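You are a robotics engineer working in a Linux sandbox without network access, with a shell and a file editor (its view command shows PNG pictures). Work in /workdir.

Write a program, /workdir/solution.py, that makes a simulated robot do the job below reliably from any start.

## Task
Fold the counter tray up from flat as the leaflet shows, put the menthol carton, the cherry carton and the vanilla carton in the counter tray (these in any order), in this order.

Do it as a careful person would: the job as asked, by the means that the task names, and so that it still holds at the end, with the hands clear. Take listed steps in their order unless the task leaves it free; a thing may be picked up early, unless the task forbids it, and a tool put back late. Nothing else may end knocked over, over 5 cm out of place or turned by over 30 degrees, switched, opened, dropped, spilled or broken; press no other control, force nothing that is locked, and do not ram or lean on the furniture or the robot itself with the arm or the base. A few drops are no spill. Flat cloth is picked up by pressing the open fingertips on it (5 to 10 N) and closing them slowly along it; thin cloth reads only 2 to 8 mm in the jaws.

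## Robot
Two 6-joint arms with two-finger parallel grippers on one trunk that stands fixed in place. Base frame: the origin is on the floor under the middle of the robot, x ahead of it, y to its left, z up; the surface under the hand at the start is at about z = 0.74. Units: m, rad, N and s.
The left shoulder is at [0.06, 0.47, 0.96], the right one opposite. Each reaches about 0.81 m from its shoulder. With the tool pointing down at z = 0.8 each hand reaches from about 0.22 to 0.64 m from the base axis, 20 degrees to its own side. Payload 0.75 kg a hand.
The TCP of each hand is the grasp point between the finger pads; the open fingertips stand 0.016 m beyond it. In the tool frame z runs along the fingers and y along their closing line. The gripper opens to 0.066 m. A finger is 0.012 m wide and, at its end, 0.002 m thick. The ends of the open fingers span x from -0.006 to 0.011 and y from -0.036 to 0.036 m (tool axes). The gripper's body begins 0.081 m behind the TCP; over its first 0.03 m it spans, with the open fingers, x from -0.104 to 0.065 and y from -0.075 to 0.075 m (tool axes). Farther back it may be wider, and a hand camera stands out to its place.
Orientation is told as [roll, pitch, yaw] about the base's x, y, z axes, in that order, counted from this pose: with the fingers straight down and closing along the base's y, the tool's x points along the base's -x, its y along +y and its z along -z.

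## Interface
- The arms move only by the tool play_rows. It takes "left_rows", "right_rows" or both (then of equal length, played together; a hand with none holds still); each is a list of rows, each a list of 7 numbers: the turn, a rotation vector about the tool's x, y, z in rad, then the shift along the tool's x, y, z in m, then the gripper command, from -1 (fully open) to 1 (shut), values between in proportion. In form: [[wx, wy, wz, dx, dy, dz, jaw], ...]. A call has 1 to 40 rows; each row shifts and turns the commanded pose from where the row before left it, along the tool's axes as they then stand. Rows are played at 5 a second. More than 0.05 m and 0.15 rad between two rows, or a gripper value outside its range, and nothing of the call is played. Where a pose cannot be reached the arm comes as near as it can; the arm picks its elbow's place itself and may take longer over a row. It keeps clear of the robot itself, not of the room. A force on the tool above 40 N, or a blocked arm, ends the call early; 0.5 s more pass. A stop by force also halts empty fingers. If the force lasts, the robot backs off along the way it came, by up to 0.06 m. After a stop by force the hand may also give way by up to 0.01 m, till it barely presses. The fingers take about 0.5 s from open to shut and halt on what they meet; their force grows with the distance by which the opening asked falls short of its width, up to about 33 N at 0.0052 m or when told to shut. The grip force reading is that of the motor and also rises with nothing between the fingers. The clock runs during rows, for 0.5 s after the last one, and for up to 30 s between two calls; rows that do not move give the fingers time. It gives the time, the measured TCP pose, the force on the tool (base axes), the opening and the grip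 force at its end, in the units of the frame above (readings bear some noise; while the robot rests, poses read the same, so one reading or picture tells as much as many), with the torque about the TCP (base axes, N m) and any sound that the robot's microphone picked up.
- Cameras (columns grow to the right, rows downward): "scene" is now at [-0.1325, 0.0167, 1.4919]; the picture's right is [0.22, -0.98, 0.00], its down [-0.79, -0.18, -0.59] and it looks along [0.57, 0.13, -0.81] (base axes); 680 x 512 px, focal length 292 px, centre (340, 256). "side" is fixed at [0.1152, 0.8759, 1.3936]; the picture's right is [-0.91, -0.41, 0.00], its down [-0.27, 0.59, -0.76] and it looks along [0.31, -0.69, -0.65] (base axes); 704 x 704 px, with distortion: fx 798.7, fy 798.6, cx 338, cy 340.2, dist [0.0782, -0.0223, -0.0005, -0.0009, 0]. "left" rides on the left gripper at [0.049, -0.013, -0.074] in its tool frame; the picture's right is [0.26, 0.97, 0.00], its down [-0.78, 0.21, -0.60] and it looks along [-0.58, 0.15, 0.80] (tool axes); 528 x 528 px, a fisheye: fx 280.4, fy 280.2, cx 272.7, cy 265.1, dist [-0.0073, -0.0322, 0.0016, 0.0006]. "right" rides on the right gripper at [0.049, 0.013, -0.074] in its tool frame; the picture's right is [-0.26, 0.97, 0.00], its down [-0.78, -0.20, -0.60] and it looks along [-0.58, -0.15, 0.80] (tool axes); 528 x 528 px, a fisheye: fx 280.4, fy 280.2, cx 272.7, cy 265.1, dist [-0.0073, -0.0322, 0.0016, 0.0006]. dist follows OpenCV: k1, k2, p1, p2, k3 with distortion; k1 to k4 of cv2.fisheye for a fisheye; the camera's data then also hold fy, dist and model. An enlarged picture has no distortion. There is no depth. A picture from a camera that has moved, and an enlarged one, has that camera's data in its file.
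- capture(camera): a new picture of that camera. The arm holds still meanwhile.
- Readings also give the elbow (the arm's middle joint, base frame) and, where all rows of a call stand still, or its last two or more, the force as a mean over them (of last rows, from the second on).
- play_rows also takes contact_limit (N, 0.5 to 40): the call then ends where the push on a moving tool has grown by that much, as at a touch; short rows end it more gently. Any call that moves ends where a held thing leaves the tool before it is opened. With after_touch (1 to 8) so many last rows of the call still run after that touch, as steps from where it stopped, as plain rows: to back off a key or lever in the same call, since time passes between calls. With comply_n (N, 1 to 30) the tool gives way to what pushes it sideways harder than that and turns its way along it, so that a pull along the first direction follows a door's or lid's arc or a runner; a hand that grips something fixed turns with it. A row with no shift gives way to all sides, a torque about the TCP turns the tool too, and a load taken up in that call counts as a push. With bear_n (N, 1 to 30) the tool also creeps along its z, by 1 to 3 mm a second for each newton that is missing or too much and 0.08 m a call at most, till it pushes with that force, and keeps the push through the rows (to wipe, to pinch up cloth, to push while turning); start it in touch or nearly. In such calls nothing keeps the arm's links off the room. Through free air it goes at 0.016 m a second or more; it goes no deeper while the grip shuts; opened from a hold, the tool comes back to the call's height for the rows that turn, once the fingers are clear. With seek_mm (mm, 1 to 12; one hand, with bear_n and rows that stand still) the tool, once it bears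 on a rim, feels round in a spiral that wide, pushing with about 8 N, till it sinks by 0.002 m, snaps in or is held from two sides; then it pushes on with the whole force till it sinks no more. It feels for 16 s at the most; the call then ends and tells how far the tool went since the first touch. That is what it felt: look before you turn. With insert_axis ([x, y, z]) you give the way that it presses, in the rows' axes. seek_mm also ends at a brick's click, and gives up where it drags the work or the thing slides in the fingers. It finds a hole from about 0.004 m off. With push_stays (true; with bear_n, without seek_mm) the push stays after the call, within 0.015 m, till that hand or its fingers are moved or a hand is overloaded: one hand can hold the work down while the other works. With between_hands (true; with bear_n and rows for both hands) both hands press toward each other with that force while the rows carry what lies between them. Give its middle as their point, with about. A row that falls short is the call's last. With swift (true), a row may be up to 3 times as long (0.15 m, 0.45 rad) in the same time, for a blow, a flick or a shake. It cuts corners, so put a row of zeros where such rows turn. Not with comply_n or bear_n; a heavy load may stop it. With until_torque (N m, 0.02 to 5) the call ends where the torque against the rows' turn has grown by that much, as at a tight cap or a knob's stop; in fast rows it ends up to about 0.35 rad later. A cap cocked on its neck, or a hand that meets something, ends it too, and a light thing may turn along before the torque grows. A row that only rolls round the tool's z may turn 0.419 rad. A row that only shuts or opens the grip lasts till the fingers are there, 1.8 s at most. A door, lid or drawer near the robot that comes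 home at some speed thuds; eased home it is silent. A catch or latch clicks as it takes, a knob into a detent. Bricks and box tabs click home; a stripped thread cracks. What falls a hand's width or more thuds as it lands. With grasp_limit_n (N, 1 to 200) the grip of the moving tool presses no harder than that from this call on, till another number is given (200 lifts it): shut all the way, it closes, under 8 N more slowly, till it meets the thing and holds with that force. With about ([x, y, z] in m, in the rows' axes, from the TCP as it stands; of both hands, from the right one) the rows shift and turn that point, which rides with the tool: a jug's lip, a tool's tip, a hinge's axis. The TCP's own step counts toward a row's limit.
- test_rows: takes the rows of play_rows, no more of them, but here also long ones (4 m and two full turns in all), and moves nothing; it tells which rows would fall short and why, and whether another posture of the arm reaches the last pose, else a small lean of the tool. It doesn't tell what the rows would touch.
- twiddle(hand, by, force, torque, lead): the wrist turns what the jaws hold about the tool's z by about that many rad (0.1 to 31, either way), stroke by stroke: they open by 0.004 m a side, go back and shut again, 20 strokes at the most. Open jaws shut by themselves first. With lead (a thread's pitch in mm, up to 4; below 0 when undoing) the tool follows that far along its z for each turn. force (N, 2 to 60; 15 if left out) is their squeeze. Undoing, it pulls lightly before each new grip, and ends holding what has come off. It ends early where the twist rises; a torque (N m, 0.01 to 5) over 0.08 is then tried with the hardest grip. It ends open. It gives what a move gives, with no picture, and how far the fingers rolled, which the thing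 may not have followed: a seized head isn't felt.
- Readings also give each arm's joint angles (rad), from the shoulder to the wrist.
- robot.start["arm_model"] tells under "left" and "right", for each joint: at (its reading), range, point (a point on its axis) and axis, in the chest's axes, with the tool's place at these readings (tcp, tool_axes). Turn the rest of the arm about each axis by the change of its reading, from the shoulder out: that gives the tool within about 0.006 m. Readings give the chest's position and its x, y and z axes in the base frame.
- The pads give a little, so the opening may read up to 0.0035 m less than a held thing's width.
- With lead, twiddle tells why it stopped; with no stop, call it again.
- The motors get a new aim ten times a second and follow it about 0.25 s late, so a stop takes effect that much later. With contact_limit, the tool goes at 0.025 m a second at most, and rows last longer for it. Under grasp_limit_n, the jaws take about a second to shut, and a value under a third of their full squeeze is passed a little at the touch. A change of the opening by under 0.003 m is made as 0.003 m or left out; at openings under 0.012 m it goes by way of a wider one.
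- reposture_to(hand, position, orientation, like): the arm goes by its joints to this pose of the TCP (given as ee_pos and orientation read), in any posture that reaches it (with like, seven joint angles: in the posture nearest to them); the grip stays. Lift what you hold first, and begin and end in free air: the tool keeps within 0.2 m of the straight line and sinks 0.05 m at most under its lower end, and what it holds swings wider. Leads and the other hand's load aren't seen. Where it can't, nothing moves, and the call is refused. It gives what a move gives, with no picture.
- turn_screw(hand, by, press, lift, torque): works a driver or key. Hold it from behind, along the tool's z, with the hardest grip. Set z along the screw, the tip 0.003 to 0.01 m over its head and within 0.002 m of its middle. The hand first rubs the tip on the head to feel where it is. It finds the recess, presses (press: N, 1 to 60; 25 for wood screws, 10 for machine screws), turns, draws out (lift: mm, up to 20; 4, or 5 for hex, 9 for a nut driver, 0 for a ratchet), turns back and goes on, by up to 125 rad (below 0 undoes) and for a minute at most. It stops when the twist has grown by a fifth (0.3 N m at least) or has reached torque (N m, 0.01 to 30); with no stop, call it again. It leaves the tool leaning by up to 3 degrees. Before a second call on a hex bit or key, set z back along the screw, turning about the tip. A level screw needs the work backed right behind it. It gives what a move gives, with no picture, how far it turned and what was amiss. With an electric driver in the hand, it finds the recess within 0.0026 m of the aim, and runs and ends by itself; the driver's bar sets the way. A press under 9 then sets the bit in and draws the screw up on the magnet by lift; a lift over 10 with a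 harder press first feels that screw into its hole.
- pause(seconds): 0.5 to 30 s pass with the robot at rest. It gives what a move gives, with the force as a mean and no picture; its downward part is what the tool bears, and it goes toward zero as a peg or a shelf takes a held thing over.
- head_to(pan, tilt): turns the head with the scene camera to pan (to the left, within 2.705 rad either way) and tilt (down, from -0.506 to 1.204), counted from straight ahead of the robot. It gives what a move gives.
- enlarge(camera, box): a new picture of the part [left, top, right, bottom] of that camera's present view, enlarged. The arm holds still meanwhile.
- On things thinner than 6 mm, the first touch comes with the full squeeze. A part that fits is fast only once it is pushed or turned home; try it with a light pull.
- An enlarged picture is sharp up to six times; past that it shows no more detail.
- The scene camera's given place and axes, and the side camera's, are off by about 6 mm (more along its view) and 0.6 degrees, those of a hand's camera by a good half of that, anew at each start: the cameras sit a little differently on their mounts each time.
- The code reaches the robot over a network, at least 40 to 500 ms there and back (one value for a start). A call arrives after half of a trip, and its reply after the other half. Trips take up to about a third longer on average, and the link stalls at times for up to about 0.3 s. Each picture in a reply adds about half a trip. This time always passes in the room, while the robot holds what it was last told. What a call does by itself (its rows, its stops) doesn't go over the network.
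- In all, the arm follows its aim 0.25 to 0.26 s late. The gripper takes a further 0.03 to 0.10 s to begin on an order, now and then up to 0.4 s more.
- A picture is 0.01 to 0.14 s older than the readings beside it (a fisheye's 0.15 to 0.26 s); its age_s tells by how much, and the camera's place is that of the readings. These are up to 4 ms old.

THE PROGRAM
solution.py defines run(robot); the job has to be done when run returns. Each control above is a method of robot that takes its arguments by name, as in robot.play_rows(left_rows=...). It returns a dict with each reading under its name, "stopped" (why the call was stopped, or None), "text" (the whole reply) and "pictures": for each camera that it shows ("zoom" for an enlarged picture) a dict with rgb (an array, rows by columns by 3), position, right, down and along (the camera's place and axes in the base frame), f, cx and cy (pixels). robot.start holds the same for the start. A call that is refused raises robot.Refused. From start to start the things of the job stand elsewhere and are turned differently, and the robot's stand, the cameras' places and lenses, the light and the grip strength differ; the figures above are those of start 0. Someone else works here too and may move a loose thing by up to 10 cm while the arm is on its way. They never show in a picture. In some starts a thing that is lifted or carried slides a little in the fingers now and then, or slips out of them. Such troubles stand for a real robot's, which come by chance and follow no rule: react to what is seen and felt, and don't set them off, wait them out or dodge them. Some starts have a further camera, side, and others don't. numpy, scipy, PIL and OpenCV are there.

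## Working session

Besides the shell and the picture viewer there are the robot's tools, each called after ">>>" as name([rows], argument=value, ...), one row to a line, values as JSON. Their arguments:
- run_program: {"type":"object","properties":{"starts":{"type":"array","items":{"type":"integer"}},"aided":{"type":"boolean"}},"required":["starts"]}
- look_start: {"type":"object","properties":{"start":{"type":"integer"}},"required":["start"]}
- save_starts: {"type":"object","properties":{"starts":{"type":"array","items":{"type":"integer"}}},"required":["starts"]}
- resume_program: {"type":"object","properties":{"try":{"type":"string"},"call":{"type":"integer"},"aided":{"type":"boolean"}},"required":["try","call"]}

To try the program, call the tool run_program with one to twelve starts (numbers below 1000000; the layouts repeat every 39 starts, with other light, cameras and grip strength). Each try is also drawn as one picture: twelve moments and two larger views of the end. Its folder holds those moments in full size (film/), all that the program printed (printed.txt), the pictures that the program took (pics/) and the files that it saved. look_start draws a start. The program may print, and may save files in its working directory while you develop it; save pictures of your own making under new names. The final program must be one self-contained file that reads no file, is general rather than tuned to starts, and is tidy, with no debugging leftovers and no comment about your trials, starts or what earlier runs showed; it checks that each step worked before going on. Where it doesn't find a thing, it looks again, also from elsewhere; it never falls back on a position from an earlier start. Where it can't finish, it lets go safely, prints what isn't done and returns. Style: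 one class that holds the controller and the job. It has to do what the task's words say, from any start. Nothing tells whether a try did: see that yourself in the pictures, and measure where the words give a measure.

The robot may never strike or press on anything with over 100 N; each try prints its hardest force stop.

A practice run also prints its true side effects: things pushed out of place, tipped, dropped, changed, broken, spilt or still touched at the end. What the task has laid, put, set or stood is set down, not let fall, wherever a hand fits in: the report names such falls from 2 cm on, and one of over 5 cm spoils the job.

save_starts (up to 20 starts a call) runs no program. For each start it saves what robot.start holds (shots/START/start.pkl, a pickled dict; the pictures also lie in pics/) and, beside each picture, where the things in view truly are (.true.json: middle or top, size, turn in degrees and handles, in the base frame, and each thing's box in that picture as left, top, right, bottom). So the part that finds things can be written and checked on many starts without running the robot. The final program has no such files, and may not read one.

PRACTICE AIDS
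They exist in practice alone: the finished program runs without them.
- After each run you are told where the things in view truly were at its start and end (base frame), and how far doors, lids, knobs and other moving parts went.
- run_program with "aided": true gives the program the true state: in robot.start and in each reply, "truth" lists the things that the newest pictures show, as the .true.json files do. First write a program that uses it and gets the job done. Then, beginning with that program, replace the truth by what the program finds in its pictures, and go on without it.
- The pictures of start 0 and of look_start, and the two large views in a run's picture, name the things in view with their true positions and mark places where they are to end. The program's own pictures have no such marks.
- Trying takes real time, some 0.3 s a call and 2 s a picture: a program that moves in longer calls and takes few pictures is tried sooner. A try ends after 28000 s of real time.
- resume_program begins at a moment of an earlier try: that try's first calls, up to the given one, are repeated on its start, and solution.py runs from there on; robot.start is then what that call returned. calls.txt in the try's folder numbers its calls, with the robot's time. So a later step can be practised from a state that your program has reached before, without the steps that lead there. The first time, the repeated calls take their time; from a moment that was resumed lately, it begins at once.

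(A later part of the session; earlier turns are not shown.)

View /workdir/v/a.png

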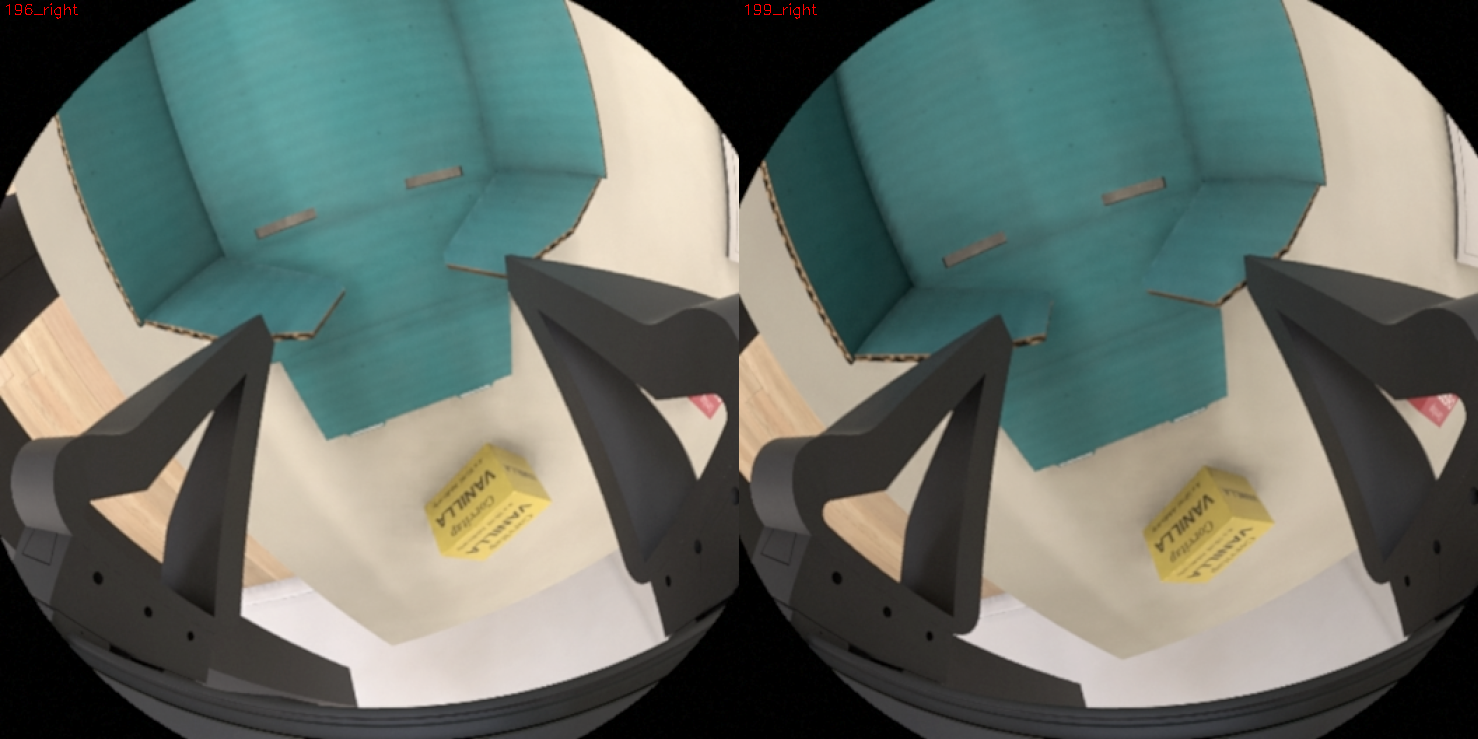

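```bash
cd /workdir; ls
```

```text
an1.py
an2.py
an3.py
an4.py
an5.py
an6.py
an7.py
cal.pkl
ctl.py
e1.py
e10.py
e11.py
e12.py
e13.py
e14.py
e15.py
e16.py
e17.py
e18.py
e19.py
e2.py
e20.py
e21.py
e22.py
e23.py
e24.py
e25.py
e26.py
e27.py
e28.py
e29.py
e3.py
e30.py
e31.py
e32.py
e4.py
e5.py
e6.py
e7.py
e8.py
e9.py
geo.py
kin.py
lastrun.sh
lay.py
lib0.py
mk.py
mont.py
off.py
ops.py
ortho.py
patch_log.py
pics
poses.pkl
runs
shots
solution.py
start0
summ.py
t1.py
v
vis0.py
```

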